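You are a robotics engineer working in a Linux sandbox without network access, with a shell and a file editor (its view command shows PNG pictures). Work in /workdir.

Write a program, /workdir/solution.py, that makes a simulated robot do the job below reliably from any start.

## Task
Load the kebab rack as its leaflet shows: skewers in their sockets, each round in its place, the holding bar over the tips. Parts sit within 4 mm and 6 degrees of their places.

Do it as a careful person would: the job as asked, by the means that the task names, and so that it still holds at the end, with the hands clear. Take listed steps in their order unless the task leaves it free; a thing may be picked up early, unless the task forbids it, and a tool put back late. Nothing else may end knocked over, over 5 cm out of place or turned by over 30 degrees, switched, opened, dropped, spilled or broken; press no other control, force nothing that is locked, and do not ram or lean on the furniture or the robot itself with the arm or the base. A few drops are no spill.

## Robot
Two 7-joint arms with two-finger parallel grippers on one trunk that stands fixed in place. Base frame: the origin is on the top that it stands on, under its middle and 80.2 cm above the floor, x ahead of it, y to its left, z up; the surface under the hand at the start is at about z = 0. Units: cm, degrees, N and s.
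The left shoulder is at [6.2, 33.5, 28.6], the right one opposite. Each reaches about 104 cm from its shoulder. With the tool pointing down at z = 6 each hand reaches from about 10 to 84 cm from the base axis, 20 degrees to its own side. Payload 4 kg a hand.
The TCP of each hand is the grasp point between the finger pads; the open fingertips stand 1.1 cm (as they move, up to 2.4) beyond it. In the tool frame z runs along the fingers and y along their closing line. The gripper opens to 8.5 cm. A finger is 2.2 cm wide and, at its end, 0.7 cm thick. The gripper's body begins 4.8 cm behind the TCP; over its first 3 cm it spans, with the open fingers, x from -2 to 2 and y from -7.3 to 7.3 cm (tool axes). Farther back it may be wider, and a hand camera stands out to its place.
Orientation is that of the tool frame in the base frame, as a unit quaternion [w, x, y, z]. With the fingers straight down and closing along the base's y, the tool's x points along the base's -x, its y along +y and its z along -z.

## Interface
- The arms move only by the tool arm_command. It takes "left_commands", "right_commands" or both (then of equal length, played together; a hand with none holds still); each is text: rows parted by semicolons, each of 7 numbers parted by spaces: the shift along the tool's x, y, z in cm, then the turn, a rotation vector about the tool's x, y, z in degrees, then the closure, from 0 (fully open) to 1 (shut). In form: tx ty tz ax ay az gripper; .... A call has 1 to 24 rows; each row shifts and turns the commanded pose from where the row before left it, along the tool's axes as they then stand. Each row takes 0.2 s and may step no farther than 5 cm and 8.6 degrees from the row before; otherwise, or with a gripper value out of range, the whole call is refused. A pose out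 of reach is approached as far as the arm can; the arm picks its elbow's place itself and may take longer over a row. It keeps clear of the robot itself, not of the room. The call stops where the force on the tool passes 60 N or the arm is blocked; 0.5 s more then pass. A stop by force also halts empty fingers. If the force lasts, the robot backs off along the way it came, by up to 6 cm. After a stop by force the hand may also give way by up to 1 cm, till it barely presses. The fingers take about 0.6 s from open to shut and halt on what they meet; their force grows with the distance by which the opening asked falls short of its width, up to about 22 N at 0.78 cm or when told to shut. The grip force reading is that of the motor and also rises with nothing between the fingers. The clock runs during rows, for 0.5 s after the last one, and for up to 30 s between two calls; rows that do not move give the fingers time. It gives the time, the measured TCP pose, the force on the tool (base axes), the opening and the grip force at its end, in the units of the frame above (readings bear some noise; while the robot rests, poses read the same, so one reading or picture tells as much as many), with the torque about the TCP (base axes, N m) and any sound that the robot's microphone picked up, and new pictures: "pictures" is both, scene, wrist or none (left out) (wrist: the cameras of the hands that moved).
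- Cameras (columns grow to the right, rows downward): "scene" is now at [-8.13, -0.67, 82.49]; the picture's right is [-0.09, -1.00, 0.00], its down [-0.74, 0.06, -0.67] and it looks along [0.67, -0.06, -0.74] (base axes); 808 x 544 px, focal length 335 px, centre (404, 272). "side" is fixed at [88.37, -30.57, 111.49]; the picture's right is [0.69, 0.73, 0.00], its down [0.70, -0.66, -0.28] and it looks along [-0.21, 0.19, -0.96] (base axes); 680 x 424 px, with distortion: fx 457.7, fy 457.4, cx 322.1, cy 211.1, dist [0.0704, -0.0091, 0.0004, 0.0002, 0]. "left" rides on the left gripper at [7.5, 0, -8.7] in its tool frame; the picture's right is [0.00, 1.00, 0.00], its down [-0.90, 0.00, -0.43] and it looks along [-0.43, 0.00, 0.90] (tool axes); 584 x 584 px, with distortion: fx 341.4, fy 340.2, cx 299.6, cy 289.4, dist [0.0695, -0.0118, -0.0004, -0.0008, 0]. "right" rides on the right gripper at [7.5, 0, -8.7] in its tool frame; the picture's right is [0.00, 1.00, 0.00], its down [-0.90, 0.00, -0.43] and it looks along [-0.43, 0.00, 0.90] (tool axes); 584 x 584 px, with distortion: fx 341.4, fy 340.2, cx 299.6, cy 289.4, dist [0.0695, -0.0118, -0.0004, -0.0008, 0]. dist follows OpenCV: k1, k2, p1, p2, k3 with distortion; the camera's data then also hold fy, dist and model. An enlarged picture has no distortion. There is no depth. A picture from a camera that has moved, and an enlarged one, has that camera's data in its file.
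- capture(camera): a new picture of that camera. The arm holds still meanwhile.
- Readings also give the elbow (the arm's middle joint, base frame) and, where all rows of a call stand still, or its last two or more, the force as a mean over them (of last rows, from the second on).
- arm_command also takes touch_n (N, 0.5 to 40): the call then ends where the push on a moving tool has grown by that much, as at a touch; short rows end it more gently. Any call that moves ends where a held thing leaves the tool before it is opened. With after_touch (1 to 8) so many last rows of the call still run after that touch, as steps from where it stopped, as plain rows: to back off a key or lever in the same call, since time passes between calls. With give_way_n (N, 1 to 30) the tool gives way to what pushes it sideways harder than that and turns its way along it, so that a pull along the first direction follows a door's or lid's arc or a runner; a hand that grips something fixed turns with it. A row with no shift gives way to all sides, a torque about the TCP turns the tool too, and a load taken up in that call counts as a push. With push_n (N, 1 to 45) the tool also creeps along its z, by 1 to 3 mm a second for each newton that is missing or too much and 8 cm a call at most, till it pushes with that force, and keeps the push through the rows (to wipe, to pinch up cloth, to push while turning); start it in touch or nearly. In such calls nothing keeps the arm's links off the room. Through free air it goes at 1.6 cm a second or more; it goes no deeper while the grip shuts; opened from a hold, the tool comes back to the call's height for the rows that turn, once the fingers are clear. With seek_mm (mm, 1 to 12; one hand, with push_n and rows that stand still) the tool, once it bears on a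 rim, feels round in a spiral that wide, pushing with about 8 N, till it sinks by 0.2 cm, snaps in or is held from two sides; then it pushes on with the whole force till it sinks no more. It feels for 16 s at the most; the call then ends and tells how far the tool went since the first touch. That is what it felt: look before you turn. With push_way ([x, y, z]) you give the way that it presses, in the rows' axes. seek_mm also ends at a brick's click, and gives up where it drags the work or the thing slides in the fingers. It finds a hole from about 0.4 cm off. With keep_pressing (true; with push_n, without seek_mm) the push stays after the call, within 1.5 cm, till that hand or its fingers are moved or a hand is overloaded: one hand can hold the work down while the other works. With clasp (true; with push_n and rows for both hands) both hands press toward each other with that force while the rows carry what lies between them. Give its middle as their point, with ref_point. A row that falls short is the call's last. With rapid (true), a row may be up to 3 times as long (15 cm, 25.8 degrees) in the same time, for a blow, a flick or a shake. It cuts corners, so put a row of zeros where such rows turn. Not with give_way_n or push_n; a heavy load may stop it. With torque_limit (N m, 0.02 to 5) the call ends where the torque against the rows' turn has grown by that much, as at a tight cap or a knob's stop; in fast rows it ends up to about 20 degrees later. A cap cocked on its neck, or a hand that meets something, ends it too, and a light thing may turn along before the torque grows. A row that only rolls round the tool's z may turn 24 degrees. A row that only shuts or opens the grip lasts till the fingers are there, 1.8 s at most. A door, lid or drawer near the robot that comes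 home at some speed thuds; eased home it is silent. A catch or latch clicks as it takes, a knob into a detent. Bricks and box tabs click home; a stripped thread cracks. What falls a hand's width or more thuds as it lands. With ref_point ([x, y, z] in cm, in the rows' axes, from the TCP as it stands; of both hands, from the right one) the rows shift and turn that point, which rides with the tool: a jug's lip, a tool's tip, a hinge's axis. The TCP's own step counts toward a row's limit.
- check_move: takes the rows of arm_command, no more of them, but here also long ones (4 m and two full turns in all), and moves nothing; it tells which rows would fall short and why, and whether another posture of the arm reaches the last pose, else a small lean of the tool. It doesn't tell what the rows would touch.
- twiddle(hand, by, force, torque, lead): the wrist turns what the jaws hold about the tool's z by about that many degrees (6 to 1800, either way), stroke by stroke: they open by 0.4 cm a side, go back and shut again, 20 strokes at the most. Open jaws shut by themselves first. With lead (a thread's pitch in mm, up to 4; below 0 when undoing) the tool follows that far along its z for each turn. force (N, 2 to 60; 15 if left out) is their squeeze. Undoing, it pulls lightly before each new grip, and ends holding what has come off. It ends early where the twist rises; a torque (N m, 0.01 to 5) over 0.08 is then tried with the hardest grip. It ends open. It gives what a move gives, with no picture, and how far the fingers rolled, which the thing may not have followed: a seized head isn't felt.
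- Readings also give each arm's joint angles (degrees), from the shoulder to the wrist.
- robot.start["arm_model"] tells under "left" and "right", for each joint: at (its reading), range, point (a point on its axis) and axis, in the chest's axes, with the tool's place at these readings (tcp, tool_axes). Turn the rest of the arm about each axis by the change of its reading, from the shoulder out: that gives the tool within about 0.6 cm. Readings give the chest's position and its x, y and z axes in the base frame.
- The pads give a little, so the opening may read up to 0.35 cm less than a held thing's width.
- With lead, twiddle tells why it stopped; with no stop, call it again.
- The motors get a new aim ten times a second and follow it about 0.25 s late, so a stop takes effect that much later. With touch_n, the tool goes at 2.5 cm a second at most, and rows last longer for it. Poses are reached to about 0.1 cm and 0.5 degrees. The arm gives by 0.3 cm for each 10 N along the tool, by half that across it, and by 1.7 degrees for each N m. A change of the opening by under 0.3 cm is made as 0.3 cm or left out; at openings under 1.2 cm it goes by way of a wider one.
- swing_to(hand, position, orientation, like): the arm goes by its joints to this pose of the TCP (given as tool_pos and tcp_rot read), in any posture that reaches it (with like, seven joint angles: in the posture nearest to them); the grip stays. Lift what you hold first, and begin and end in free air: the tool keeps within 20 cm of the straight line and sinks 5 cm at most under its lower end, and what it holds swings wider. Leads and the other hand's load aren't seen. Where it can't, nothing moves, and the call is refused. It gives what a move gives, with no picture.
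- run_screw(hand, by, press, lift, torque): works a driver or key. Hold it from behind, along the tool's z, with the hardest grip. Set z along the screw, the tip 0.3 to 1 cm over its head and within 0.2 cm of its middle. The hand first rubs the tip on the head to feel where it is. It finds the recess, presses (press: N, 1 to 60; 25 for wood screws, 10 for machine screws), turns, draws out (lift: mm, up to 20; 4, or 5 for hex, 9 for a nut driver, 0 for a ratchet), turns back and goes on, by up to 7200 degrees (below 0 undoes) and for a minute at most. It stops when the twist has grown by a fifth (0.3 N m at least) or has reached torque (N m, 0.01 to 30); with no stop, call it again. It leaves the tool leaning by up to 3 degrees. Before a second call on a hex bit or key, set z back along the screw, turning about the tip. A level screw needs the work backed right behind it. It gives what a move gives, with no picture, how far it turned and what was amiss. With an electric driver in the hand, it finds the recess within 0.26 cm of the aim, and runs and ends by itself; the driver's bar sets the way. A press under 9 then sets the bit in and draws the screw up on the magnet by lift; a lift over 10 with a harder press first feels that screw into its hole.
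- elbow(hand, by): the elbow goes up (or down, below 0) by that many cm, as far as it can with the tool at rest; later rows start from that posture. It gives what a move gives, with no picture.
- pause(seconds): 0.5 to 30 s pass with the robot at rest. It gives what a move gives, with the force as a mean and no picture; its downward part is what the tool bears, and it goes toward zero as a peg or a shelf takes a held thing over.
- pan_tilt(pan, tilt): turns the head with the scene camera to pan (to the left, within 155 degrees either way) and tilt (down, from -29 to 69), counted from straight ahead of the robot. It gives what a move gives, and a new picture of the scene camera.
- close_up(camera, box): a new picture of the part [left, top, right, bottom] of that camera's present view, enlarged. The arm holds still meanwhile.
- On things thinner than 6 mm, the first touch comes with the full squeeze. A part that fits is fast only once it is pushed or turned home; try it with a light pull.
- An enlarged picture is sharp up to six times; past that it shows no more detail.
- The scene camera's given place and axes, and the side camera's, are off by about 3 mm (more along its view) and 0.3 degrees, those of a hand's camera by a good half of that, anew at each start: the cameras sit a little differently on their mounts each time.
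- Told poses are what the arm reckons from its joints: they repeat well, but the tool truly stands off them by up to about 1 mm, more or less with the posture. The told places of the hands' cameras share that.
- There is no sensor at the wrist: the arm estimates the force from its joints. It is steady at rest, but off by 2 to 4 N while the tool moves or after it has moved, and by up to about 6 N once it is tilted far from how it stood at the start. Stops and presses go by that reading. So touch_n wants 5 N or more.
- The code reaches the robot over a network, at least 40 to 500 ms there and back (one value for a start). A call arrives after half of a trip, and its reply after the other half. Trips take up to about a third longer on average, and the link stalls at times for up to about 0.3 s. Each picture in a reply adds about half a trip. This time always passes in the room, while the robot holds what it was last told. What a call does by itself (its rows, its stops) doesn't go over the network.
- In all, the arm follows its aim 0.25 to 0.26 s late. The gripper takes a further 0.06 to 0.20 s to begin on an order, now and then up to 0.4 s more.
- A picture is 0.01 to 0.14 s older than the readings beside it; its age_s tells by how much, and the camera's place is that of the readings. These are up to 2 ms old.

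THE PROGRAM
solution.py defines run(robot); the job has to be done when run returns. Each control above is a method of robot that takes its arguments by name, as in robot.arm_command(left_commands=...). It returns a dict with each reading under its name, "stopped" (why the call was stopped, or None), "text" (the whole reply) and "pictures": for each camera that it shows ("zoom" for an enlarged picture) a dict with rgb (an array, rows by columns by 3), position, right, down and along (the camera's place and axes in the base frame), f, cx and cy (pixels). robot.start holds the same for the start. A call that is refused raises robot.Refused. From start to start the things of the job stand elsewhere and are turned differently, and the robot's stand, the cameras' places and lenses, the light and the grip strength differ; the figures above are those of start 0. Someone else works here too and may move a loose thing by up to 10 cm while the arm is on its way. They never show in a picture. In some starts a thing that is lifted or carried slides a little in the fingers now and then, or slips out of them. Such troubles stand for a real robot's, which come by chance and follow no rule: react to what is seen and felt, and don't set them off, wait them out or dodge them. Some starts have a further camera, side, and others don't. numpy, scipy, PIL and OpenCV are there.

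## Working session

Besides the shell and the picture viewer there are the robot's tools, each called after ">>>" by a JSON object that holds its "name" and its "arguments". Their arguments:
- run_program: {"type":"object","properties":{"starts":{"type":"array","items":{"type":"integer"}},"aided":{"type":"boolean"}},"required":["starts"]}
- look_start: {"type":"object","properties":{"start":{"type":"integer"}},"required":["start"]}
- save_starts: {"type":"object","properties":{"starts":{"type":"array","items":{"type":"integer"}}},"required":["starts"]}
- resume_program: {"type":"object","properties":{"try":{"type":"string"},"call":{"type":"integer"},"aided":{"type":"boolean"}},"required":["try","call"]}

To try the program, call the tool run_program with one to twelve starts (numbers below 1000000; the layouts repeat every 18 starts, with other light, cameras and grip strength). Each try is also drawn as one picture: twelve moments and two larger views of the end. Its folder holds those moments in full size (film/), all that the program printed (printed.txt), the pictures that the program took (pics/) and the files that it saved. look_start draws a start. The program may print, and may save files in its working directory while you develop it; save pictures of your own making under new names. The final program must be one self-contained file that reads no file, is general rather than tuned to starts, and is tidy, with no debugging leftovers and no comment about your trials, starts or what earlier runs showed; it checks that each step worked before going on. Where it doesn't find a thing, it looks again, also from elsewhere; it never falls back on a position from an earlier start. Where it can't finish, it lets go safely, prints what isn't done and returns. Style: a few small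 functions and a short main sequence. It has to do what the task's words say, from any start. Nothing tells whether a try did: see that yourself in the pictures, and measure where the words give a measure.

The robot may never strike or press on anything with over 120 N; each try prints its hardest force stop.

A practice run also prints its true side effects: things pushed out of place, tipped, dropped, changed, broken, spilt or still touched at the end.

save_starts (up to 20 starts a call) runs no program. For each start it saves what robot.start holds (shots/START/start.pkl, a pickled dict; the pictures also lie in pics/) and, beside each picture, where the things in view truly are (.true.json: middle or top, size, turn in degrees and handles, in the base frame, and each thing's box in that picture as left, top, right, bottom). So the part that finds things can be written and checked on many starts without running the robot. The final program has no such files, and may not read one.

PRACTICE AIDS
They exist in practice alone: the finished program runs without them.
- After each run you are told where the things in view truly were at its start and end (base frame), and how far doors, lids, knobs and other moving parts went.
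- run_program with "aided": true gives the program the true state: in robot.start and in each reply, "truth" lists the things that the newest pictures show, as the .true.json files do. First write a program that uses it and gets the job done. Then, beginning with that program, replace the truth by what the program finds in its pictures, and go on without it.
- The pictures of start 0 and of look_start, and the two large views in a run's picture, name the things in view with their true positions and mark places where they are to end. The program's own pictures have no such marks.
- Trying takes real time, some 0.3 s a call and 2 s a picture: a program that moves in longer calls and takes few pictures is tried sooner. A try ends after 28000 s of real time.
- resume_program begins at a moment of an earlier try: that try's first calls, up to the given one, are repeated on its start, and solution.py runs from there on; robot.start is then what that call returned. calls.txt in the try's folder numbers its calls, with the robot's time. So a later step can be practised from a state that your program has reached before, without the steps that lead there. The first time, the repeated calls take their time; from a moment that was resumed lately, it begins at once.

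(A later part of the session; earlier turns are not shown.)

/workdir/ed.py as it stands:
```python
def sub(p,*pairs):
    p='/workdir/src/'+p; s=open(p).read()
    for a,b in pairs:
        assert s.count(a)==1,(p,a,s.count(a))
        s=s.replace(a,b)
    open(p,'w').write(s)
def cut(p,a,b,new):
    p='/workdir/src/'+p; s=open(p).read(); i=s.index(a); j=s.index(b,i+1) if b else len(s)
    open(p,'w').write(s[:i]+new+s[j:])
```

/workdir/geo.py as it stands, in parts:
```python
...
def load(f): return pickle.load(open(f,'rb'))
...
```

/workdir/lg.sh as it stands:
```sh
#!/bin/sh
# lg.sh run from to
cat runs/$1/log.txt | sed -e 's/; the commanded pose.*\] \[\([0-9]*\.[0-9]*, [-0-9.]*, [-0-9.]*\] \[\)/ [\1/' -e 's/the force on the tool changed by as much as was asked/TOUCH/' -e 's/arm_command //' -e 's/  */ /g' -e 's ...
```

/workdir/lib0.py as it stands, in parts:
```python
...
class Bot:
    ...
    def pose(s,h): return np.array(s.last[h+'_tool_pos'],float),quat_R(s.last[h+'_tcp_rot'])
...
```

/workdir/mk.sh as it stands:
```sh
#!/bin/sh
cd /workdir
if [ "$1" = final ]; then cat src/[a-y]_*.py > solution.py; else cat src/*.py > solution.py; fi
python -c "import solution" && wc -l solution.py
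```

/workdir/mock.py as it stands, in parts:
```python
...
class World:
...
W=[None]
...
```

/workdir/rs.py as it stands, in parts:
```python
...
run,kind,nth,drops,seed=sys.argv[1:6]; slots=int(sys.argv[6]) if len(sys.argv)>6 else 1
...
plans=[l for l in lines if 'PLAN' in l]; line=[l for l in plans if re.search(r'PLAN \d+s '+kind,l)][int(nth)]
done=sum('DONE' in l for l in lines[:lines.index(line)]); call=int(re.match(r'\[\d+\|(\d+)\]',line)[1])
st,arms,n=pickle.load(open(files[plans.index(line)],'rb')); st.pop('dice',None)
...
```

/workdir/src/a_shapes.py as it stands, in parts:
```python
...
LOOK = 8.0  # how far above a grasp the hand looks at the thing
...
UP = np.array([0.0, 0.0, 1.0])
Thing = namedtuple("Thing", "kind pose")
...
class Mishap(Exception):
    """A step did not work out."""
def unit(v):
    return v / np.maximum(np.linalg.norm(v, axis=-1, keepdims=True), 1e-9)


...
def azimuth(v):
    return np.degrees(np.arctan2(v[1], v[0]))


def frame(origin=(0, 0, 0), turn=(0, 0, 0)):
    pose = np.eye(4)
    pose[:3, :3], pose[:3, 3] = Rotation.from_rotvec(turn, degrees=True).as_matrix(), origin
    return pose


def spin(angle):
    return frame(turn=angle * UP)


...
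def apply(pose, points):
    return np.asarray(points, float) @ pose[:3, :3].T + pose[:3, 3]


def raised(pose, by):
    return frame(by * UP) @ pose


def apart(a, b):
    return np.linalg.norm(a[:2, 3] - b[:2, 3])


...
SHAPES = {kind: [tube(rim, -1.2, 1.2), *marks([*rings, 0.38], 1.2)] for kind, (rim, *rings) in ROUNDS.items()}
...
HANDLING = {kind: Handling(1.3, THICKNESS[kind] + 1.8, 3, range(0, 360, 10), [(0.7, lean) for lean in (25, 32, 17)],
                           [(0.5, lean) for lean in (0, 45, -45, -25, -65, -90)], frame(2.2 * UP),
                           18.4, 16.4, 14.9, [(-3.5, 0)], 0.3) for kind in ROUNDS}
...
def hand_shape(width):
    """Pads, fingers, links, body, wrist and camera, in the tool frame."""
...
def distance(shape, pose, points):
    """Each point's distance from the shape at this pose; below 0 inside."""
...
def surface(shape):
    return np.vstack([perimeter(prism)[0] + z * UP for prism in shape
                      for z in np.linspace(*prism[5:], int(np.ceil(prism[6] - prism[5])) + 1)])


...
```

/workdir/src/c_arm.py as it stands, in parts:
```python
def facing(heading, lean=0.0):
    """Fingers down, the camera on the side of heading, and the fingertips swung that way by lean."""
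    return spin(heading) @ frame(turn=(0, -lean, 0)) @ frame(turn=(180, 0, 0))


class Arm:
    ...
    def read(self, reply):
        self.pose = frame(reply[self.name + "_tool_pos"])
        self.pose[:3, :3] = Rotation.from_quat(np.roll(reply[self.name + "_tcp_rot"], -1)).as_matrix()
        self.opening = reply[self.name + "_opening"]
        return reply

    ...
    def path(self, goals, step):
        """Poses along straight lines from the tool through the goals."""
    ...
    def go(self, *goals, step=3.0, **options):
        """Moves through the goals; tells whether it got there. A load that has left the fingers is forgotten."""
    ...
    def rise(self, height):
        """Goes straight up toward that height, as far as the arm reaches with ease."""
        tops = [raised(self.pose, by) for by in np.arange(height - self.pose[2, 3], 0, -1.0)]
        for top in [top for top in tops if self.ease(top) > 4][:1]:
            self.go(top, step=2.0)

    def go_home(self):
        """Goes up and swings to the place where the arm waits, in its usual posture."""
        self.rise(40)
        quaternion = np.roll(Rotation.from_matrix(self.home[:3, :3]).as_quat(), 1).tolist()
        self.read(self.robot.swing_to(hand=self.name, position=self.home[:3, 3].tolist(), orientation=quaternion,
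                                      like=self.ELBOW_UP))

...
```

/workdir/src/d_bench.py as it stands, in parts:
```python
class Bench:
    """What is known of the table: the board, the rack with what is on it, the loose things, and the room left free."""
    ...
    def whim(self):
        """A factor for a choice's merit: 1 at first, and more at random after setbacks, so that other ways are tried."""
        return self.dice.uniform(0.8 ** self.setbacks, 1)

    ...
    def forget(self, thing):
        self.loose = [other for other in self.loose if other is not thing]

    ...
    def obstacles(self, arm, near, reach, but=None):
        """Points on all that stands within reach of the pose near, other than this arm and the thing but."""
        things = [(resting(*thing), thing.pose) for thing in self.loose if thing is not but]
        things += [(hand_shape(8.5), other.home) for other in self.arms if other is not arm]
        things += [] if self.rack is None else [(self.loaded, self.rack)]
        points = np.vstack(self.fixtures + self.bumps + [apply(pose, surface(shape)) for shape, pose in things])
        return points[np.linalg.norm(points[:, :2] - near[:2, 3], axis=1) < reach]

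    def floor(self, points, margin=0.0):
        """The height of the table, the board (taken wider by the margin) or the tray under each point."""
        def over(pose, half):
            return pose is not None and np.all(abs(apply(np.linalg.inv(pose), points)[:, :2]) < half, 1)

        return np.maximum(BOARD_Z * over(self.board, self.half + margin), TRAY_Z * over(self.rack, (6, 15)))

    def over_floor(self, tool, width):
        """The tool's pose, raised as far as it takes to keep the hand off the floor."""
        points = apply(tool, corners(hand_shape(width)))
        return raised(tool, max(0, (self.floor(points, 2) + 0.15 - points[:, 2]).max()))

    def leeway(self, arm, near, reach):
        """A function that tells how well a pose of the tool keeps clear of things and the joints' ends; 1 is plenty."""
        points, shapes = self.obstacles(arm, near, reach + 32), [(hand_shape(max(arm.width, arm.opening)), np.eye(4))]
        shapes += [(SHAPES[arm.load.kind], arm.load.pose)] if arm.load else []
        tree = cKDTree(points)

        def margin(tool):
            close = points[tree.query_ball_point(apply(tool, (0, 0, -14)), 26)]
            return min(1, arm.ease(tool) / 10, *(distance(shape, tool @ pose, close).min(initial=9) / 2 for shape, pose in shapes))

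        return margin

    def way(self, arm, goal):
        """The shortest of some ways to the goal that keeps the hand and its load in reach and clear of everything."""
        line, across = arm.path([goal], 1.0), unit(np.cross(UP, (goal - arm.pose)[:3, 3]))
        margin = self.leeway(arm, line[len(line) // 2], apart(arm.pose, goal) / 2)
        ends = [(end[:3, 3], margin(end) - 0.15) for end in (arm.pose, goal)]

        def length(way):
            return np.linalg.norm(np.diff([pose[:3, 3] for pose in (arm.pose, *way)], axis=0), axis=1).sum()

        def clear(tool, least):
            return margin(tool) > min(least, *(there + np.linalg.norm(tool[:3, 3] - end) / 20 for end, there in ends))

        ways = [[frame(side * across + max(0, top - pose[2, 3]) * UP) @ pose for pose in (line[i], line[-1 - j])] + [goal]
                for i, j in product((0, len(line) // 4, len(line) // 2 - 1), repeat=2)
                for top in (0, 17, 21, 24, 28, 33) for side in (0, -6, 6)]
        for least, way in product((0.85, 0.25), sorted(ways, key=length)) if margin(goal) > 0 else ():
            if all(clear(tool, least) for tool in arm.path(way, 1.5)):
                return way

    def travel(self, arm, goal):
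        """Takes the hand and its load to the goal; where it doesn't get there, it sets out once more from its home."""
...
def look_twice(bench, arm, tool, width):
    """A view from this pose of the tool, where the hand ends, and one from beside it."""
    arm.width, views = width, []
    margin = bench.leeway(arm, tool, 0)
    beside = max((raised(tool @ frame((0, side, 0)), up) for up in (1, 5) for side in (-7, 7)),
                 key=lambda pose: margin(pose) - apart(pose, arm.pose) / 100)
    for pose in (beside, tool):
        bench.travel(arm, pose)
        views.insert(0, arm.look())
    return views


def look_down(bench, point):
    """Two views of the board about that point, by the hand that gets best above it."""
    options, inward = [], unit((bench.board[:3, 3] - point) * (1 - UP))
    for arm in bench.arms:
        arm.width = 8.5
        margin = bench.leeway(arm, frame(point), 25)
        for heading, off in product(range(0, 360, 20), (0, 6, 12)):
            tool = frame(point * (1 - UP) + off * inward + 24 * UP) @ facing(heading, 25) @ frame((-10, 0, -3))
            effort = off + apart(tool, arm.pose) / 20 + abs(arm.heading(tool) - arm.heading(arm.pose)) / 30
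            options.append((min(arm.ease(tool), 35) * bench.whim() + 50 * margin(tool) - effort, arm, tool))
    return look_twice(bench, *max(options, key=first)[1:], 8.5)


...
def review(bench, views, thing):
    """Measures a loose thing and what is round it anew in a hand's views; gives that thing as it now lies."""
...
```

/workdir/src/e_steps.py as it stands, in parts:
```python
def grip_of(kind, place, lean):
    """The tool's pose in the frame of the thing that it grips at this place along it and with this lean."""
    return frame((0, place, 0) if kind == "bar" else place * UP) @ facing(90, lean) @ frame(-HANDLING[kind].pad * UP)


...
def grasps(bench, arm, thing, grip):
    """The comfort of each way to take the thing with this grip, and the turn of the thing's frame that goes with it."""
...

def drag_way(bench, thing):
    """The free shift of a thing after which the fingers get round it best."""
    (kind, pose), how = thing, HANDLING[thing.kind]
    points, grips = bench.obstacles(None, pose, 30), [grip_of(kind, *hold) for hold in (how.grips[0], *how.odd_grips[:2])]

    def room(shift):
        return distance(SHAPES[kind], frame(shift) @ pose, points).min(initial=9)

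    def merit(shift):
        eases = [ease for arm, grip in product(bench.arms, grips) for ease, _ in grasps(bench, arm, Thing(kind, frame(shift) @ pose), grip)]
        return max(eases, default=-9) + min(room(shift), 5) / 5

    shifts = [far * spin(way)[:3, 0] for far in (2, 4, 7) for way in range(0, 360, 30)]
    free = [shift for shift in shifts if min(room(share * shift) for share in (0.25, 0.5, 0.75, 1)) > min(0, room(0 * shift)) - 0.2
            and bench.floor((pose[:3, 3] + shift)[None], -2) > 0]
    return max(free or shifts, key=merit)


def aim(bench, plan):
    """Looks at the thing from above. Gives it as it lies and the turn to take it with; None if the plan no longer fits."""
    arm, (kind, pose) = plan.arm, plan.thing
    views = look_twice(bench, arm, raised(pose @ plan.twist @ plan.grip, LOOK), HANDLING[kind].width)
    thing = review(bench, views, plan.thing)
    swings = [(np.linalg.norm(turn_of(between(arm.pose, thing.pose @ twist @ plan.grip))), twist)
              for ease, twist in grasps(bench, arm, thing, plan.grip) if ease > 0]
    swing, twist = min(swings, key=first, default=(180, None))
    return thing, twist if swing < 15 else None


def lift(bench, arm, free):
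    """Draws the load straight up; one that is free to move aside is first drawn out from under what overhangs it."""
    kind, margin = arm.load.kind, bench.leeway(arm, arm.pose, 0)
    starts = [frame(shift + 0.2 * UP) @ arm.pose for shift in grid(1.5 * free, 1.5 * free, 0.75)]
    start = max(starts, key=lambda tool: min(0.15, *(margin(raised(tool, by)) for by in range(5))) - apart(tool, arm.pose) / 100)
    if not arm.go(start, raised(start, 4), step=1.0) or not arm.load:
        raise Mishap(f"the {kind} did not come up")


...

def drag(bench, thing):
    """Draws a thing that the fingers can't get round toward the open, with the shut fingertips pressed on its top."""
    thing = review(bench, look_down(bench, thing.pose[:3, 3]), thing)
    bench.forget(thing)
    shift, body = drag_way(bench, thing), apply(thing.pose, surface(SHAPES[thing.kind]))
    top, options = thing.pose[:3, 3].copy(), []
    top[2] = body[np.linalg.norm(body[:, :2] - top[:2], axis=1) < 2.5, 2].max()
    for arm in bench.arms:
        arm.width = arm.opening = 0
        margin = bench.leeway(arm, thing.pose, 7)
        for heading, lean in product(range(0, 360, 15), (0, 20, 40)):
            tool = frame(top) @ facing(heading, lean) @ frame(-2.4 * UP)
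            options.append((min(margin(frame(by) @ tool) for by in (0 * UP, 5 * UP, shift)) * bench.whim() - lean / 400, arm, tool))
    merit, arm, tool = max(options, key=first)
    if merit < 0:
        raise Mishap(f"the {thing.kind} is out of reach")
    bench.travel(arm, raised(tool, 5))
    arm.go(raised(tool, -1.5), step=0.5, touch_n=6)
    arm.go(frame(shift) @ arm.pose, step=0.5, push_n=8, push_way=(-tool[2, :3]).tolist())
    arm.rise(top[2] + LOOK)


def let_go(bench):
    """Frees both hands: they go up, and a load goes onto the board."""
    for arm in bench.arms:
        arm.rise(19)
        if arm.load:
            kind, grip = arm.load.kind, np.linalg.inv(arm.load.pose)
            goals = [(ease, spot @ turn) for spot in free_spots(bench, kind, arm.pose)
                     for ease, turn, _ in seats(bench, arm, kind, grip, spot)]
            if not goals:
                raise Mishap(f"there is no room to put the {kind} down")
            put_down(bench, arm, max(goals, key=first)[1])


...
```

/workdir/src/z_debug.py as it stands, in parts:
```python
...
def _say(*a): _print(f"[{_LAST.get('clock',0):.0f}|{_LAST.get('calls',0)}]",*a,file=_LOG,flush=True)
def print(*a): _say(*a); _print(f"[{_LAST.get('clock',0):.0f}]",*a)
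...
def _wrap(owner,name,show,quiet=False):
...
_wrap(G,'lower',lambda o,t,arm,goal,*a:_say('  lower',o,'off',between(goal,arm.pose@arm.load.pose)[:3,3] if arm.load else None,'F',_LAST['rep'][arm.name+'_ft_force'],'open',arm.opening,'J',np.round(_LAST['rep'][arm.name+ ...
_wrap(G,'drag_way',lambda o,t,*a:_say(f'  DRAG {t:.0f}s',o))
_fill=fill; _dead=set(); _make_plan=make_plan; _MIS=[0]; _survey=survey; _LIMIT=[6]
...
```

```bash
cd /workdir && sh lg.sh 028_start161 0 2000 | grep -v '^\[[0-9|]*\] *fit' | head -120
```

```text
[534|0] PLAN 1s bar [52.53 23.43 2.48] left lean 0 h 270 t 0 -> 270 [0. 0. 13.] drop 0.0 
[548|7] locate #2 4s bar 0.46 [52.35 23.15 2.49] tilt 1 err [-0.15 0.15 -0.11] truetilt 0 yawerr 0.1
[563|13] ! left None ['heard: thud'] [53.59, 6.03, 20.0] [-0.8, 1.6, -0.7] open 3.85 [22. 38. -14. 74. 9. 69. 54.]
[563|13] DROPPED at [53.59, 6.03, 20.0]
[563|13] Trying again: the bar has left the fingers.
[577|20] spot #5 bar 16s 0.55[53.5 4.9]t10*
[577|20] survey 18s 1 of 1
[577|20] PLAN 52s bar [53.46 4.87 2.82] right lean 0 h 92 t 10 -> 90 [-11.76 -22.62 1.61] drop 0.0 PUT DOWN
[615|24] locate #7 7s bar 0.60 [53.49 4.72 2.96] tilt 0 err [-0.11 -0.08 -0.04] truetilt 0 yawerr -0.3
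[642|34] PLAN 1s bar [46.61 -29.72 1.53] right lean 0 h 270 t 0 -> 90 [-0. -0. 13.] drop 0.0 
[653|39] locate #10 4s bar 0.61 [46.67 -29.63 1.38] tilt 0 err [-0.03 0.17 -0.02] truetilt 0 yawerr 0.2
[667|45] ! right None ['heard: thud'] [49.09, -26.18, 17.66] [0.0, -0.9, -0.6] open 3.74 [-8. 28. -25. 99. 14. 57. -47.]
[667|45] DROPPED at [49.09, -26.18, 17.66]
[667|45] Trying again: the bar has left the fingers.
[685|54] spot #13 bar 18s 0.53[48.5 -26.8]t0*
[685|54] survey 20s 1 of 1
[685|54] PLAN 1s bar [48.53 -26.79 1.26] right lean 0 h -31 t 0 -> 90 [-0. 0. 13.] drop 0.0 
[720|62] locate #15 4s bar 0.61 [48.65 -26.54 1.23] tilt 2 err [-0.05 0.16 -0.17] truetilt 0 yawerr 0.2
[726|63] PLAN 15s bar [48.65 -26.54 1.23] right lean 0 h 149 t 2 -> 90 [-11.8 2.53 1.65] drop 0.0 PUT DOWN
[750|68] locate #17 5s bar 0.63 [48.77 -26.73 1.34] tilt 1 err [0.07 -0.03 -0.06] truetilt 0 yawerr 0.1
[773|78] PLAN 1s bar [46.5 -4.5 1.4] right lean 0 h 90 t 0 -> 90 [-0. 0. 13.] drop 0.0 
[778|82] locate #20 4s bar 0.64 [46.28 -4.63 1.32] tilt 1 err [-0.12 -0.03 -0.08] truetilt 0 yawerr -0.3
[792|88] DROPPED at [48.97, -10.38, 12.65]
[792|88] Trying again: the bar has left the fingers.
[816|100] spot #25 bar 21s 0.48[47.5 -7.3]t1*
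[816|100] survey 23s 1 of 1
[816|100] PLAN 1s bar [47.51 -7.3 1.29] right lean 0 h 89 t 1 -> 90 [0. -0. 13.] drop 0.0 
[856|107] locate #27 5s bar 0.66 [47.58 -7.49 1.36] tilt 1 err [-0.02 -0.09 -0.04] truetilt 0 yawerr -0.4
[872|113] ! right None ['heard: thud'] [50.18, -13.17, 17.77] [0.3, -1.9, -0.3] open 3.74 [10. 32. -22. 90. 14. 60. 53.]
[872|113] DROPPED at [50.18, -13.17, 17.77]
[872|113] Trying again: the bar has left the fingers.
[887|121] spot #30 bar 18s 0.43[49.4 -11.3]t7*
[887|121] survey 20s 1 of 1
[887|121] PLAN 4s bar [49.35 -11.3 1.31] NONE
[914|125] locate #32 8s bar 0.41 [49.33 -11.32 1.23] tilt 8 err [-0.17 -0.12 -0.17] truetilt 0 yawerr -0.2
[914|125] DRAG 17s [-4. 0. 0.]
[959|130] ! right stopped in row 12 (right hand): TOUCH [49.42, -11.35, 4.21] [-0.5, 1.5, 1.3] open 0.0 [10. 46. -26. 97. 27. 43. 116.]
[987|144] spot #36 bar 21s 0.47[49.3 -11.3]t0*
[987|144] survey 23s 1 of 1
[987|144] PLAN 3s bar [49.26 -11.29 1.43] NONE
[1018|148] locate #38 9s bar 0.39 [49.24 -11.3 1.24] tilt 2 err [-0.26 -0.1 -0.16] truetilt 0 yawerr -0.1
[1018|148] DRAG 17s [-4. 0. 0.]
[1053|150] ! left stopped in row 11 (left hand): TOUCH [48.61, -11.87, 4.4] [-2.7, 0.5, 3.1] open 0.0 [57. 60. 2. 62. 20. 64. -111.]
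[1066|157] spot #40 bar 26s 0.44[49.3 -11.1]t1*
[1066|157] survey 28s 1 of 1
[1066|157] PLAN 3s bar [49.31 -11.1 1.34] NONE
[1100|161] locate #42 4s bar 0.42 [49.39 -11.09 1.24] tilt 5 err [-0.11 0.11 -0.16] truetilt 0 yawerr -0.2
[1100|161] DRAG 14s [-4. 0. 0.]
[1129|163] ! left stopped in row 12 (left hand): TOUCH [48.66, -10.83, 4.36] [-2.0, 2.0, 3.4] open 0.0 [54. 48. 4. 90. 20. 27. -54.]
[1141|170] spot #44 bar 22s 0.46[49.3 -11.1]t2*
[1141|170] survey 24s 1 of 1
[1141|170] PLAN 3s bar [49.28 -11.1 1.37] NONE
[1173|174] locate #46 5s bar 0.48 [49.38 -11.08 1.34] tilt 4 err [-0.12 0.12 -0.06] truetilt 0 yawerr -0.2
[1173|174] DRAG 16s [-4. 0. 0.]
[1204|176] ! left stopped in row 12 (left hand): TOUCH [48.58, -10.92, 4.35] [-1.6, 0.3, 2.6] open 0.0 [60. 48. 14. 91. 4. 26. -40.]
[1214|183] spot #48 bar 17s 0.38[49.4 -11.3]t10*
[1214|183] survey 20s 1 of 1
[1214|183] PLAN 3s bar [49.37 -11.31 1.27] NONE
[1241|187] locate #50 5s bar 0.39 [49.41 -11.33 1.31] tilt 9 err [-0.09 -0.13 -0.09] truetilt 0 yawerr -0.2
[1241|187] DRAG 17s [-4. 0. 0.]
[1278|190] ! left stopped in row 12 (left hand): TOUCH [49.48, -11.21, 4.12] [-2.9, 2.5, 3.7] open 0.0 [33. 60. -28. 63. 28. 62. 103.]
[1281|192] STOPPED the bar could not be placed
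[1281|192] cpu 447
```

View /workdir/runs/028_start161/film.png

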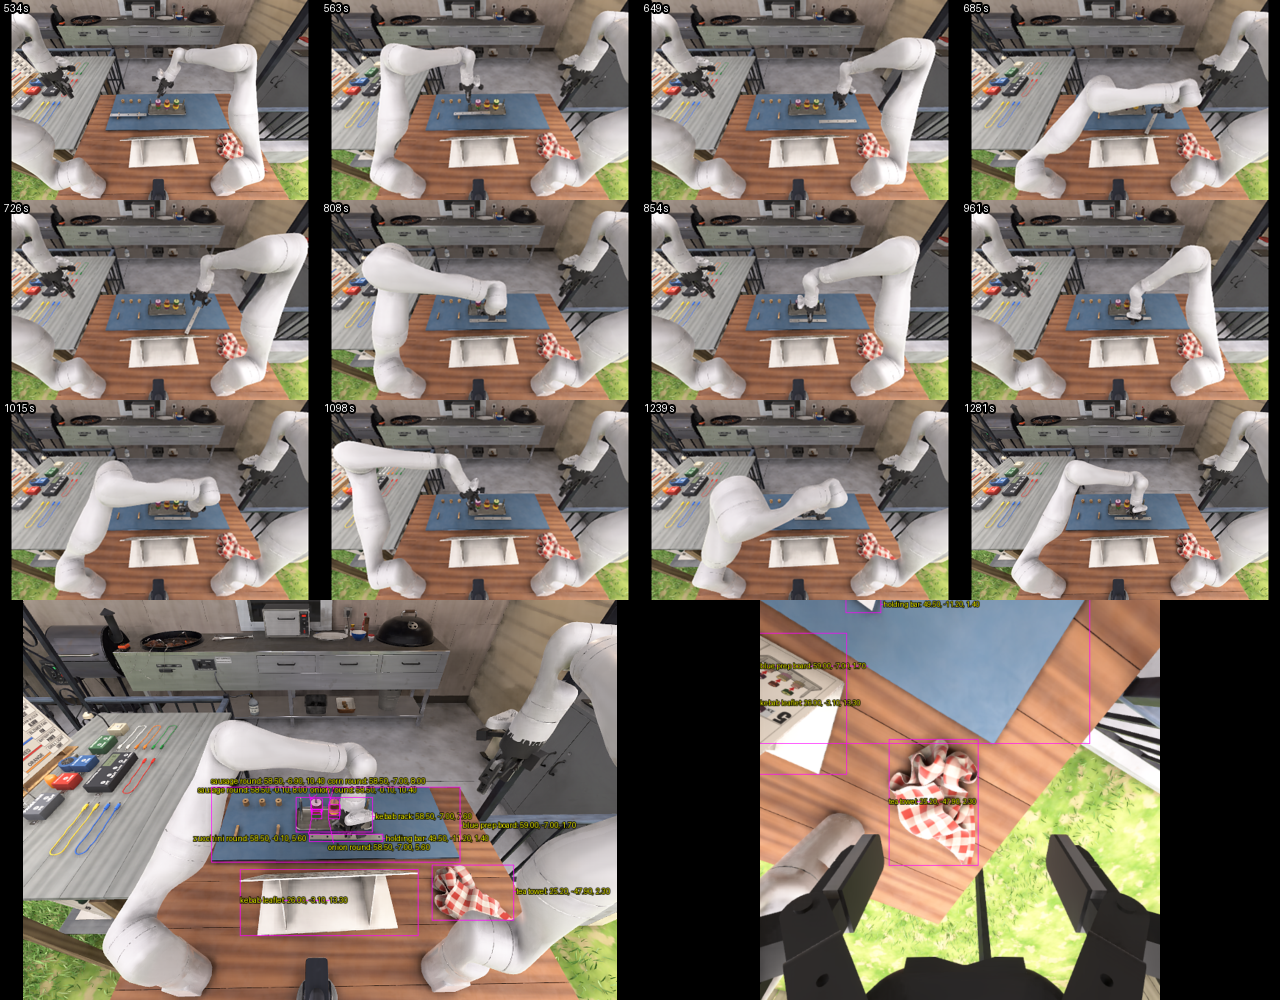

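```bash
cd /workdir && cat ed.py && cat > /tmp/e1.py <<'EOF'
import sys; sys.path.insert(0,'/workdir')
from ed import *
cut('src/e_steps.py','def drag_way(','def aim(','''def shifts(bench, thing):
    """The shifts that a thing is free to make, each after its merit: how well the fingers get round the thing then."""
    (kind, pose), how = thing, HANDLING[thing.kind]
    points, grips = bench.obstacles(None, pose, 30), [grip_of(kind, *hold) for hold in (how.grips + how.odd_grips)[::2]]
    for far, way in product((3, 8), range(0, 360, 45)):
        shift = far * spin(azimuth(pose[:3, 0]) + way)[:3, 0]
        poses = [frame(share * shift) @ pose for share in np.linspace(0, 1, 5)]
        rooms = [distance(SHAPES[kind], there, points).min(initial=9) for there in poses]
        if min(rooms) > min(0, rooms[0]) - 0.2 and bench.floor(poses[-1][None, :3, 3], -2) > 0:
            moved = Thing(kind, poses[-1])
            eases = [ease for arm, grip in product(bench.arms, grips) for ease, _ in grasps(bench, arm, moved, grip)]
            yield max(eases, default=-9) + min(rooms[-1], 5) / 5, shift


''')
cut('src/e_steps.py','def drag(','def let_go(','''def nudge(bench, thing):
    """Pushes a thing that the fingers can't get round toward the open, with the shut fingertips."""
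    thing = review(bench, look_down(bench, thing.pose[:3, 3]), thing)
    bench.forget(thing)
    body, options = apply(thing.pose, surface(SHAPES[thing.kind])), []
    middle = body.mean(0) * (1 - UP)
    for (merit, shift), arm in product(shifts(bench, thing), bench.arms):
        way, margin = unit(shift), bench.leeway(arm, thing.pose, 25, 0)
        rear = ((body - middle) @ way)[abs(np.cross(body - middle, way)[:, 2]) < 1.5].min()
        for turn, lean in product(range(0, 360, 90), (0, 20, 40)):
            tips = frame(middle + (rear - 2.1) * way) @ facing(azimuth(way) + turn, lean)
            tool = bench.over_floor(tips @ frame(-2.4 * UP), 0)
            room = min(margin(frame(by) @ tool) for by in (5 * UP, 0 * UP, shift / 2, shift + way))
            if room > 0.1 and distance(hand_shape(0), tool, body).min() > 0.3:
                options.append((merit + room * bench.whim() - lean / 400, arm, tool, shift + way))
    if not options:
        raise Mishap(f"the {thing.kind} is out of reach")
    _, arm, tool, stroke = max(options, key=first)
    arm.width = 0
    bench.travel(arm, raised(tool, 5))
    arm.go(tool, touch_n=8)
    arm.go(raised(arm.pose, 0.1), frame(stroke) @ raised(arm.pose, 0.1), step=0.5, touch_n=8)
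    arm.go(frame(0.5 * (UP - unit(stroke))) @ arm.pose)
    arm.rise(tool[2, 3] + LOOK)
    bench.last_stop = middle + stroke


''')
sub('src/e_steps.py',('drag(bench, thing)','nudge(bench, thing)'),('bench.leeway(arm, arm.pose, 0)','bench.leeway(arm, arm.pose, 0, arm.opening)'))
sub('src/d_bench.py',
('def leeway(self, arm, near, reach):','def leeway(self, arm, near, reach, width):'),
('hand_shape(max(arm.width, arm.opening))','hand_shape(width)'),
('apart(arm.pose, goal) / 2)','apart(arm.pose, goal) / 2, max(arm.width, arm.opening))'),
('bench.leeway(arm, tool, 0)','bench.leeway(arm, tool, 0, width)'),
('''        arm.width = 8.5
        margin = bench.leeway(arm, frame(point), 25)''','''        margin = bench.leeway(arm, frame(point), 25, 8.5)'''))
sub('src/z_debug.py',("_wrap(G,'drag_way',lambda o,t,*a:_say(f'  DRAG {t:.0f}s',o))","_wrap(G,'nudge',lambda o,t,b,th:_say(f'  NUDGE {t:.0f}s',th.pose[:3,3],b.last_stop))"))
EOF
python /tmp/e1.py && ./mk.sh && cat mock.py mock2.py && cat runs/028_start161/calls.txt | tail -80 | cut -c1-150 | head -20
```

```text
def sub(p,*pairs):
    p='/workdir/src/'+p; s=open(p).read()
    for a,b in pairs:
        assert s.count(a)==1,(p,a,s.count(a))
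        s=s.replace(a,b)
    open(p,'w').write(s)
def cut(p,a,b,new):
    p='/workdir/src/'+p; s=open(p).read(); i=s.index(a); j=s.index(b,i+1) if b else len(s)
    open(p,'w').write(s[:i]+new+s[j:])Traceback (most recent call last):
  File "/tmp/e1.py", line 3, in <module>
    cut('src/e_steps.py','def drag_way(','def aim(','''def shifts(bench, thing):
    ~~~^^^^^^^^^^^^^^^^^^^^^^^^^^^^^^^^^^^^^^^^^^^^^^^^^^^^^^^^^^^^^^^^^^^^^^^^^
        """The shifts that a thing is free to make, each after its merit: how well the fingers get round the thing then."""
        ^^^^^^^^^^^^^^^^^^^^^^^^^^^^^^^^^^^^^^^^^^^^^^^^^^^^^^^^^^^^^^^^^^^^^^^^^^^^^^^^^^^^^^^^^^^^^^^^^^^^^^^^^^^^^^^^^^^
    ...<11 lines>...
    
    
    ''')
    ^^^^
  File "/workdir/ed.py", line 8, in cut
    p='/workdir/src/'+p; s=open(p).read(); i=s.index(a); j=s.index(b,i+1) if b else len(s)
                           ~~~~^^^
FileNotFoundError: [Errno 2] No such file or directory: '/workdir/src/src/e_steps.py'
```

```bash
cd /workdir && sed -i "s#('src/#('#" /tmp/e1.py && python /tmp/e1.py && ./mk.sh && cat mock.py mock2.py && sed -n '375,385p' runs/028_start161/calls.txt | cut -c1-150
```

```text
1198 solution.py
"""kinematic mock: real planner and sequencing, perfect vision"""
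import dev,sys
from dev import *
class World:
    class Refused(Exception): pass
    def __init__(s,n):
        s.start=pickle.load(open(f'shots/{n}/start.pkl','rb')); T={}
        for f in glob.glob(f'shots/{n}/pics/*.true.json')+glob.glob(f'shots/{100+(n-100)%18}/pics/*.true.json'):
            for t in json.load(open(f))['things']:
                if 'centre' in t: T[t['name'],tuple(np.round(t['centre'][:2]))]=t
        s.things=[]; s.calls=0; s.rows=0
        for (name,_),t in T.items():
            k=next((k for k in ['rack','bar','skewer',*ROUNDS] if k in name),None); c=t['centre']
            if k=='rack': s.rack=outward(frame((*c[:2],0),(t['yaw']-90)*UP))
            elif k: s.things.append([k,frame((*c[:2],{'skewer':3.6,'bar':2.6}.get(k,2.2)),(t['yaw']-90)*UP)])
        s.pose={h:toolpose(s.start,h) for h in('left','right')}; s.open={h:8.5 for h in s.pose}; s.held={h:None for h in s.pose}
    def reply(s,**k):
        s.calls+=1; r=dict(stopped=None,**k)
        for h,p in s.pose.items(): r[h+'_tool_pos']=p[:3,3]; r[h+'_tcp_rot']=np.roll(Rotation.from_matrix(p[:3,:3]).as_quat(),1); r[h+'_opening']=s.open[h]
        return r
    def swing_to(s,hand,position,orientation,like):
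        s.pose[hand]=toolpose({'x_tool_pos':position,'x_tcp_rot':orientation},'x'); return s.reply()
    def arm_command(s,**k):
        key=[q for q in k if q.endswith('commands')][0]; h=key[:-9]
        for row in k[key].split(';'):
            v=np.array(row.split(),float); assert np.linalg.norm(v[:3])<=5 and np.linalg.norm(v[3:6])<=8.6,row; s.rows+=1
            s.pose[h]=s.pose[h]@frame(v[:3],v[3:6]); w=8.5*(1-v[6])
            if s.held[h]:
                t,rel=s.held[h]; t[1]=s.pose[h]@rel
                if w>0.1: s.held[h]=None; s.settle(t)
            if w<0.1 and not s.held[h]:
                t=min(s.things,key=lambda t:distance(SHAPES[t[0]],t[1],apply(s.pose[h],(0,0,1.3))[None])[0]); s.held[h]=(t,between(s.pose[h],t[1]))
            s.open[h]=THICKNESS[s.held[h][0][0]] if s.held[h] else w
        return s.reply()
    def settle(s,t):
        for k,slot in SLOTS:
            g=s.rack@slot
            if k==t[0] and apart(g,t[1])<0.4 and -0.3<t[1][2,3]-g[2,3]<6.5 and not any(np.allclose(o[1],g) for o in s.things): t[1]=g; t.append('in'); return
        t[1]=raised(t[1],HANDLING[t[0]].lying[2,3]-t[1][2,3])
    def capture(s,camera): return {'pictures':{camera:None}}
    def close_up(s,camera,box): return {'pictures':{'zoom':None}}
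W=[None]
class MV:
    def __init__(s,*a): s.hiding=[]
    def shows(s,p,h): return np.ones(len(p),bool)
    def discount(s,*a): pass
    def box(s,p): return [0,0,1,1]
def align(p,ref,kind):
    if kind=='bar': return max((p@frame(turn=(0,f,0))@spin(a) for a in(0,180) for f in (0,180)),key=lambda q:np.trace(q[:3,:3].T@ref[:3,:3]))
    return max((p@frame(turn=(0,f,0))@spin(a) for a in range(0,360,2) for f in((0,) if kind=='skewer' else(0,180))),key=lambda q:np.trace(q[:3,:3].T@ref[:3,:3]))
def mfit(views,shape,pose,*a,**k):
    kind=next((k for k,v in SHAPES.items() if v is shape),'rack').replace('held up','skewer').replace('fallen','skewer')
    if shape is HOLE or kind=='rack': return 0.6,pose
    t=min((t for t in W[0].things if t[0]==kind),key=lambda t:np.linalg.norm((t[1]-pose)[:3,3]))
    return (0.6,align(t[1],pose,kind)) if np.linalg.norm((t[1]-pose)[:3,3])<3 else (0,pose)
def mspot(views,kind,poses,places): return [(0.6,W[0].rack)] if kind=='rack' else [(0.6,t[1]) for t in W[0].things if t[0]==kind and len(t)==2]
def mboard(b):
    b.board=W[0].rack@frame((0.5,0,0)); b.half=np.array([18.5,45]); note_clutter(b,RealView(W[0].start['pictures']['scene'],white(W[0],'scene')))
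RealView=View
dev.View=MV; dev.fit=mfit; dev.spot=mspot; dev.find_board=mboard; dev.match=lambda v,k,p:mfit(v,SHAPES[k],p)
dev.locate=lambda v,k,poses,near,reach: mfit(v,SHAPES[k],frame(near*(1-UP))@poses[0])
if __name__=='__main__':
    for n in map(int,sys.argv[1:]):
        W[0]=w=World(n); t=time.time(); dev.run(w); print(n,sum(len(t)==3 for t in w.things),'of',len(w.things),'calls',w.calls,'rows',w.rows,f'{time.time()-t:.0f}s',flush=True)
"""random dropped poses: does the planner get them into the slot?"""
from mock import *
import io,contextlib
def trial(seed,want):
    rng=np.random.default_rng(seed); W[0]=w=World(int(rng.integers(18)))
    b=Bench(w)
    for a in b.arms: a.go_home()
    mboard(b); b.rack=w.rack
    i={'skewer':rng.integers(3),'round':rng.integers(3,12),'bar':12}[want]
    for kind,slot in SLOTS[:i+1]:
        t=min((t for t in w.things if t[0]==kind and len(t)==2),key=lambda t:apart(t[1],w.rack)); src=t[1]
        if kind=='skewer': b.fixtures.append(apply(src,surface(SHAPES['held up'][4:])))
        if slot is not SLOTS[i][1]: t[1]=w.rack@slot; t.append('in'); b.add(kind,slot)
    b.loose=[Thing(*o) for o in w.things if len(o)==2 and o is not t]; pts=b.obstacles(None,w.rack,70); pts=pts[pts[:,2]>2.25]
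    for _ in range(999):
        f=rng.uniform(0.2,1); c=(1-f)*src[:3,3]+f*(w.rack@slot)[:3,3]+rng.normal(0,3,3); c[2]=0
        if kind=='skewer': p=frame(c+2.4*UP)@spin(rng.uniform(0,360))@frame(turn=(96.7,0,0))
        elif kind=='bar': p=frame(c+1.4*UP)@spin(azimuth(w.rack[:3,0])+rng.normal(0,15))
        else: p=frame(c+2.2*UP) if rng.random()<0.55 else frame(c+(1+ROUNDS[kind][0])*UP)@spin(rng.uniform(0,360))@frame(turn=(90,0,0))
        body=apply(p,surface(SHAPES[kind])); fl=b.floor(body)
        if fl.min()<1: continue
        p=raised(p,{1:0,1.4:0.4}[fl.max()] if fl.min()==fl.max() else (1.2 if kind!='skewer' else 0.7))
        if distance(SHAPES[kind],p,pts).min()>0.02: break
    t[1]=p; b.loose.append(Thing(kind,p)); b.last_stop=c; b.wanted[kind]=1; keep=[o for o in w.things if o[0]==kind and len(o)==2 and o is not t]
    for o in keep: o[0]='x'+kind
    b.fixtures+=[apply(o.pose,surface(resting(*o))) for o in b.loose[:-1] if o.kind==kind]; b.loose=[o for o in b.loose[:-1] if o.kind!=kind]+b.loose[-1:]
    w.things=[o for o in w.things if o[0][0]!='x']
    plans=[]; mp=dev.make_plan
    def spy(*a):
        if len(plans)>4: raise KeyboardInterrupt
        plans.append(None); q=mp(*a); plans[-1]=q and f"{q.thing.kind[:3]}{'>' if q.direct else 'v'}{tilt(q.grip):.0f}"; return q
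    dev.make_plan=spy; out=io.StringIO(); t0=time.time()
    try:
        with contextlib.redirect_stdout(out): dev.fill(b,kind,slot)
    except (Mishap,KeyboardInterrupt): pass
    dev.make_plan=mp; rel=between(w.rack,p)
    print(seed,'OK ' if len(t)==3 else 'BAD',kind,'slot',i,rel[:3,3].round(1),f't{tilt(p):.0f} az{azimuth(rel[:3,2] if tilt(p)>5 else rel[:3,0]):.0f}',plans,f'{time.time()-t0:.0f}s',set(out.getvalue().replace('Trying again: ','').split('\n')[:-1]) or '',flush=True)
for seed in eval(sys.argv[2]): trial(seed,sys.argv[1])
375 877.5 s arm_command
376 878.3 s arm_command
377 879.2 s swing_to
378 884.5 s arm_command
379 884.6 s capture
380 886.8 s arm_command
381 886.9 s capture
382 912.0 s arm_command
383 912.0 s capture
384 914.0 s arm_command
385 914.1 s capture
```

```bash
cd /workdir && sed -i "s/^done=sum('DONE' in l for l in lines\[:lines.index(line)\]);/import os\ndone=int(os.environ.get('DONE',0))+sum('DONE' in l for l in lines[:lines.index(line)]);/" rs.py && grep -n "def grey" -A6 dev.py; ls runs/028_start161 | head -20; DONE=12 python rs.py 028_start161 bar 6 0 1; OMP_NUM_THREADS=1 timeout 300 python mock.py 0
```

```text
44:def grey(run,cam):
45-    if (run,cam) not in _G:
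46-        px=cv2.imread(f'/workdir/runs/{run}/pics/000_{cam}.png')[:,:,::-1].reshape(-1,3)+.5; _G[run,cam]=np.float32(np.median(px/px[:,1:2],0))
47-    return _G[run,cam]
48-def V(run,n):
49-    p=L(f'/workdir/runs/{run}/{n:03d}.pkl'); c=p['cam'] or 'scene'
50-    if c=='scene': return View(p,grey(run,c))
001.pkl
002.pkl
003.pkl
004.pkl
005.pkl
006.pkl
007.pkl
008.pkl
009.pkl
010.pkl
011.pkl
012.pkl
013.pkl
014.pkl
015.pkl
016.pkl
017.pkl
018.pkl
019.pkl
020.pkl
The rack is loaded.
0 13 of 13 calls 203 rows 1354 57s[ WARN:0@0.288] global loadsave.cpp:275 findDecoder imread_('/workdir/runs/028_start161/pics/000_left.png'): can't open/read file: check file path/integrity
Traceback (most recent call last):
  File "/workdir/rs.py", line 12, in <module>
    data=dict(st=st,done=done,arms=[a[:2] for a in arms],grey={c:grey(run,c) for c in('left','right','scene')},extra={k:s0[k] for k in('arm_model','chest position')})
                                                                 ~~~~^^^^^^^
  File "/workdir/dev.py", line 46, in grey
    px=cv2.imread(f'/workdir/runs/{run}/pics/000_{cam}.png')[:,:,::-1].reshape(-1,3)+.5; _G[run,cam]=np.float32(np.median(px/px[:,1:2],0))
       ~~~~~~~~~~~~~~~~~~~~~~~~~~~~~~~~~~~~~~~~~~~~~~~~~~~~~^^^^^^^^^^
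TypeError: 'NoneType' object is not subscriptable
```

```bash
cd /workdir && python - <<'EOF'
s=open('dev.py').read()
s=s.replace("px=cv2.imread(f'/workdir/runs/{run}/pics/000_{cam}.png')","px=cv2.imread(sorted(glob.glob(f'/workdir/runs/*_{run.split(\"_\")[1]}/pics/000_{cam}.png'))[0])")
open('dev.py','w').write(s)
EOF
DONE=12 python rs.py 028_start161 bar 6 0 1
```

```text
028_start161 call 100 [816|100] PLAN 1s bar [47.51 -7.3   1.29] right lean 0 h 89 t 1 -> 90 [ 0. -0. 13.] drop 0
```

```bash
cd /workdir && DONE=12 python rs.py 028_start161 bar 7 0 1
```

```text
028_start161 call 121 [887|121] PLAN 4s bar [ 49.35 -11.3    1.31] NONE
```

>>> {"name": "resume_program", "arguments": {"try": "028_start161", "call": 381, "aided": true}}

```text
start 161: the program ran to its end; ended at 1453 s after 118 calls; force stops 0; side effects: kebab bar was dropped, not set down; picture: runs/029_start161/film.png
truly, at the start (base frame, cm): steel skewer middle [67.5, 16.0, 7.8], turned 90.0 degrees; steel skewer middle [67.5, 23.0, 7.8], turned 90.0 degrees; steel skewer middle [67.5, 30.0, 7.8], turned 90.0 degrees; corn round middle [42.7, -15.3, 2.2], turned -25.0 degrees; onion round middle [59.8, -37.8, 2.2], turned 21.0 degrees; zucchini round middle [59.9, -28.4, 2.2], turned -6.0 degrees; sausage round middle [68.1, -27.7, 2.2], turned 13.0 degrees; corn round middle [72.4, -35.2, 2.2], turned -91.0 degrees; sausage round middle [69.0, -15.1, 2.2], turned -47.0 degrees; zucchini round middle [53.0, -26.8, 2.2], turned 125.0 degrees; sausage round middle [45.1, -31.7, 2.2], turned -12.0 degrees; onion round middle [44.0, -24.4, 2.2], turned 178.0 degrees; holding bar middle [52.5, 23.0, 2.6], turned 90.0 degrees; kebab leaflet middle [26.0, -3.1,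 13.3], turned 92.0 degrees; kebab rack middle [58.5, -7.0, 7.6], turned 90.0 degrees; blue prep board middle [59.0, -7.0, 1.7], turned 90.0 degrees
truly, at the end (base frame, cm): steel skewer middle [58.5, -14.0, 8.4], turned 20.0 degrees; steel skewer middle [58.5, -7.0, 8.4], turned -8.0 degrees; steel skewer middle [58.5, 0.0, 8.4], turned -32.0 degrees; corn round middle [58.5, -14.0, 5.6], turned 1.0 degrees; onion round middle [58.5, -0.1, 10.4], turned 53.0 degrees; zucchini round middle [58.5, -14.1, 10.4], turned 7.0 degrees; sausage round middle [58.5, -0.1, 8.0], turned 54.0 degrees; corn round middle [58.5, -7.0, 8.0], turned 55.0 degrees; sausage round middle [58.5, -14.0, 8.0], turned 72.0 degrees; zucchini round middle [58.5, -0.1, 5.6], turned 108.0 degrees; sausage round middle [58.5, -6.9, 10.4], turned 13.0 degrees; onion round middle [58.5, -7.0, 5.6], turned -146.0 degrees; holding bar middle [50.3, 0.4, 1.4], turned 86.0 degrees; tea towel middle [25.2, -47.9, 2.3], its own corners [[35.9, -48.9, 0.3], [29.6, -38.6, 0.4], [29.6, -45.0, 6.1], [12.4, -63.4, 0.8]], 23% lying open
[1415] SKIP bar
```

```bash
cd /workdir && sh lg.sh 029_start161 0 2000 | head -120
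```

```text
[887|0] PLAN 3s bar [49.35 -11.3 1.31] NONE
[894|4] locate #2 5s bar 0.43 [49.37 -11.31 1.27] tilt 9 err [-0.13 -0.11 -0.13] truetilt 0 yawerr -0.2
[943|12] NUDGE 30s [49.35 -11.3 1.31] [49.46 -7.31 0. ]
[957|20] fit #4 bar 0.05 moved [0.01 0.18 -0.18] tilt 11.9 err [8.82 1.27 11.19] truetilt 0 yawerr 1.1
[966|24] spot #6 bar 21s 0.45[49.5 -8.1]t3*
[966|24] survey 23s 1 of 1
[966|24] PLAN 3s bar [49.48 -8.13 1.11] NONE
[996|28] locate #8 8s bar 0.52 [49.35 -8.12 1.37] tilt 1 err [-0.15 0.08 -0.03] truetilt 0 yawerr -0.3
[1037|33] NUDGE 37s [49.48 -8.13 1.11] [49.44 -4.13 0. ]
[1046|38] fit #10 bar 0.06 moved [-0.07 0.01 -0.39] tilt 3.2 err [8.58 -1.2 11.17] truetilt 0 yawerr 1.1
[1054|42] spot #12 bar 20s 0.50[49.6 -5.7]t9*
[1054|42] survey 23s 1 of 1
[1054|42] PLAN 4s bar [49.59 -5.72 1.21] NONE
[1085|46] locate #14 8s bar 0.50 [49.5 -5.71 1.34] tilt 2 err [-0.2 -0.11 -0.06] truetilt 0 yawerr 0.0
[1126|51] NUDGE 35s [49.59 -5.72 1.21] [49.63 -1.71 0. ]
[1134|56] spot #16 bar 22s 0.44[49.7 -3.1]t7*
[1134|56] survey 24s 1 of 1
[1134|56] PLAN 3s bar [49.75 -3.13 1.29] NONE
[1176|63] locate #18 8s bar 0.71 [49.87 -3.34 1.31] tilt 0 err [-0.03 -0.04 -0.09] truetilt 0 yawerr 0.2
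[1224|70] ! left stopped in row 16 (left hand): TOUCH [48.46, -14.0, 3.95] [-1.7, 0.4, -1.2] open 0.0 [56. 52. 2. 82. 23. 36. -70.]
[1226|72] NUDGE 33s [49.75 -3.13 1.29] [50.31 5.65 0. ]
[1234|77] spot #20 bar 17s 0.43[50.2 0.5]t9*
[1234|77] survey 19s 1 of 1
[1234|77] PLAN 3s bar [50.19 0.49 0.99] NONE
[1270|84] locate #22 7s bar 0.62 [50.19 0.49 1.28] tilt 9 err [-0.11 0.09 -0.12] truetilt 0 yawerr 0.2
[1318|90] ! left stopped in row 5 (left hand): TOUCH [51.31, 16.71, 3.66] [0.0, 3.1, 3.6] open 0.0 [19. 43. -1. 99. 2. 38. -18.]
[1321|92] NUDGE 32s [50.19 0.49 0.99] [49.92 -3.5 0. ]
[1328|97] fit #24 bar 0.04 moved [-0.15 0.23 0.06] tilt 6.0 err [8. -7.33 11.28] truetilt 0 yawerr 1.5
[1337|101] spot #26 bar 21s 0.45[50.1 0.5]t3*
[1337|101] survey 23s 1 of 1
[1337|101] PLAN 3s bar [50.12 0.54 1.23] NONE
[1366|105] locate #28 8s bar 0.47 [50.08 0.54 1.42] tilt 1 err [-0.22 0.14 0.02] truetilt 0 yawerr 0.3
[1406|108] ! left stopped in row 8 (left hand): TOUCH [48.24, -13.97, 3.97] [-3.3, -0.7, 1.1] open 0.0 [61. 52. 11. 82. 12. 34. -61.]
[1408|110] NUDGE 34s [50.12 0.54 1.23] [50.33 4.53 0. ]
[1415|115] spot #30 bar 31s 0.41[50.1 0.4]t8*
[1415|115] survey 33s 1 of 1
[1415|115] SKIP bar
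[1453|118] cpu 372
```

```bash
cd /workdir && ./mk.sh >/dev/null && cat > t30.py <<'EOF'
from mock import *
f=sorted(glob.glob('runs/029_start161/plan*.st'))[int(sys.argv[1])]
st,arms,n=pickle.load(open(f,'rb')); W[0]=w=World(17); b=Bench(w); st.pop('dice',None); vars(b).update(st); b.loose=[Thing(*t) for t in b.loose]
for a in b.arms: a.go_home()
th=b.loose[0]; b.forget(th); print(th.pose.round(2), b.rack[:3,3])
for m,s in shifts(b,th): print(round(m,2),s.round(1))
for sh in (0,-8):
  t=Thing('bar',frame((0,sh,0))@th.pose)
  for hold in HANDLING['bar'].grips[:1]+HANDLING['bar'].odd_grips:
    print(sh,hold,[[round(float(e),2) for e,_ in grasps(b,a,t,grip_of('bar',*hold))] for a in b.arms])
EOF
OMP_NUM_THREADS=1 python t30.py 0
```

```text
[[  0.99   0.02  -0.13  49.35]
 [ -0.02   1.     0.   -11.3 ]
 [  0.13   0.     0.99   1.31]
 [  0.     0.     0.     1.  ]] [58.34 -7.06 -0.23]
0.02 [ 3.  -0.1  0. ]
0.03 [2.2 2.1 0. ]
0.28 [0.1 3.  0. ]
0.71 [-2.1  2.2  0. ]
0.89 [-3.   0.1  0. ]
0.72 [-2.2 -2.1  0. ]
0.31 [-0.1 -3.   0. ]
0.02 [ 2.1 -2.2  0. ]
0.03 [5.8 5.5 0. ]
0.28 [0.2 8.  0. ]
0.81 [-5.5  5.8  0. ]
0.76 [-5.8 -5.5  0. ]
0.33 [-0.2 -8.   0. ]
0.03 [ 5.5 -5.8  0. ]
0 (0, 0) [[-0.0, -0.0], [-0.0, -0.0]]
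0 (5, 0) [[-0.0, -0.0], [-0.0, -0.0]]
0 (5, 25) [[-0.0, -0.0], [-0.0, -0.0]]
0 (5, -25) [[-0.0], [-0.0, -0.0]]
0 (-5, 0) [[-0.0, -0.0], [-0.0, -0.0]]
0 (-5, 25) [[-0.0], [-0.0, -0.0]]
0 (-5, -25) [[-0.0, -0.0], [-0.0, -0.0]]
0 (10, 0) [[-0.0, -0.0], [-0.0, -0.0]]
0 (10, 25) [[-0.0, -0.0], [-0.0, -0.0]]
0 (10, -25) [[-0.0], [-0.0, 0.0]]
0 (-10, 0) [[-0.0, -0.0], [-0.0, -0.0]]
0 (-10, 25) [[-0.0], [0.0, -0.0]]
0 (-10, -25) [[-0.0, -0.0], [-0.0, -0.0]]
-8 (0, 0) [[-0.0, -0.0], [-0.0, -0.0]]
-8 (5, 0) [[-0.0, 0.0], [-0.0, 0.0]]
-8 (5, 25) [[-0.0, 0.0], [-0.0, 0.0]]
-8 (5, -25) [[-0.0], [-0.0, 0.0]]
-8 (-5, 0) [[0.0, -0.0], [0.0, -0.0]]
-8 (-5, 25) [[-0.0], [0.0, -0.0]]
-8 (-5, -25) [[0.0, -0.0], [0.0, -0.0]]
-8 (10, 0) [[-0.0], [-0.0, 0.0]]
-8 (10, 25) [[-0.0, 0.0], [-0.0, 0.0]]
-8 (10, -25) [[-0.0], [-0.0, 0.0]]
-8 (-10, 0) [[-0.0], [0.0, -0.0]]
-8 (-10, 25) [[-0.0], [0.0, -0.0]]
-8 (-10, -25) [[0.0, -0.0], [0.0, -0.0]]
```

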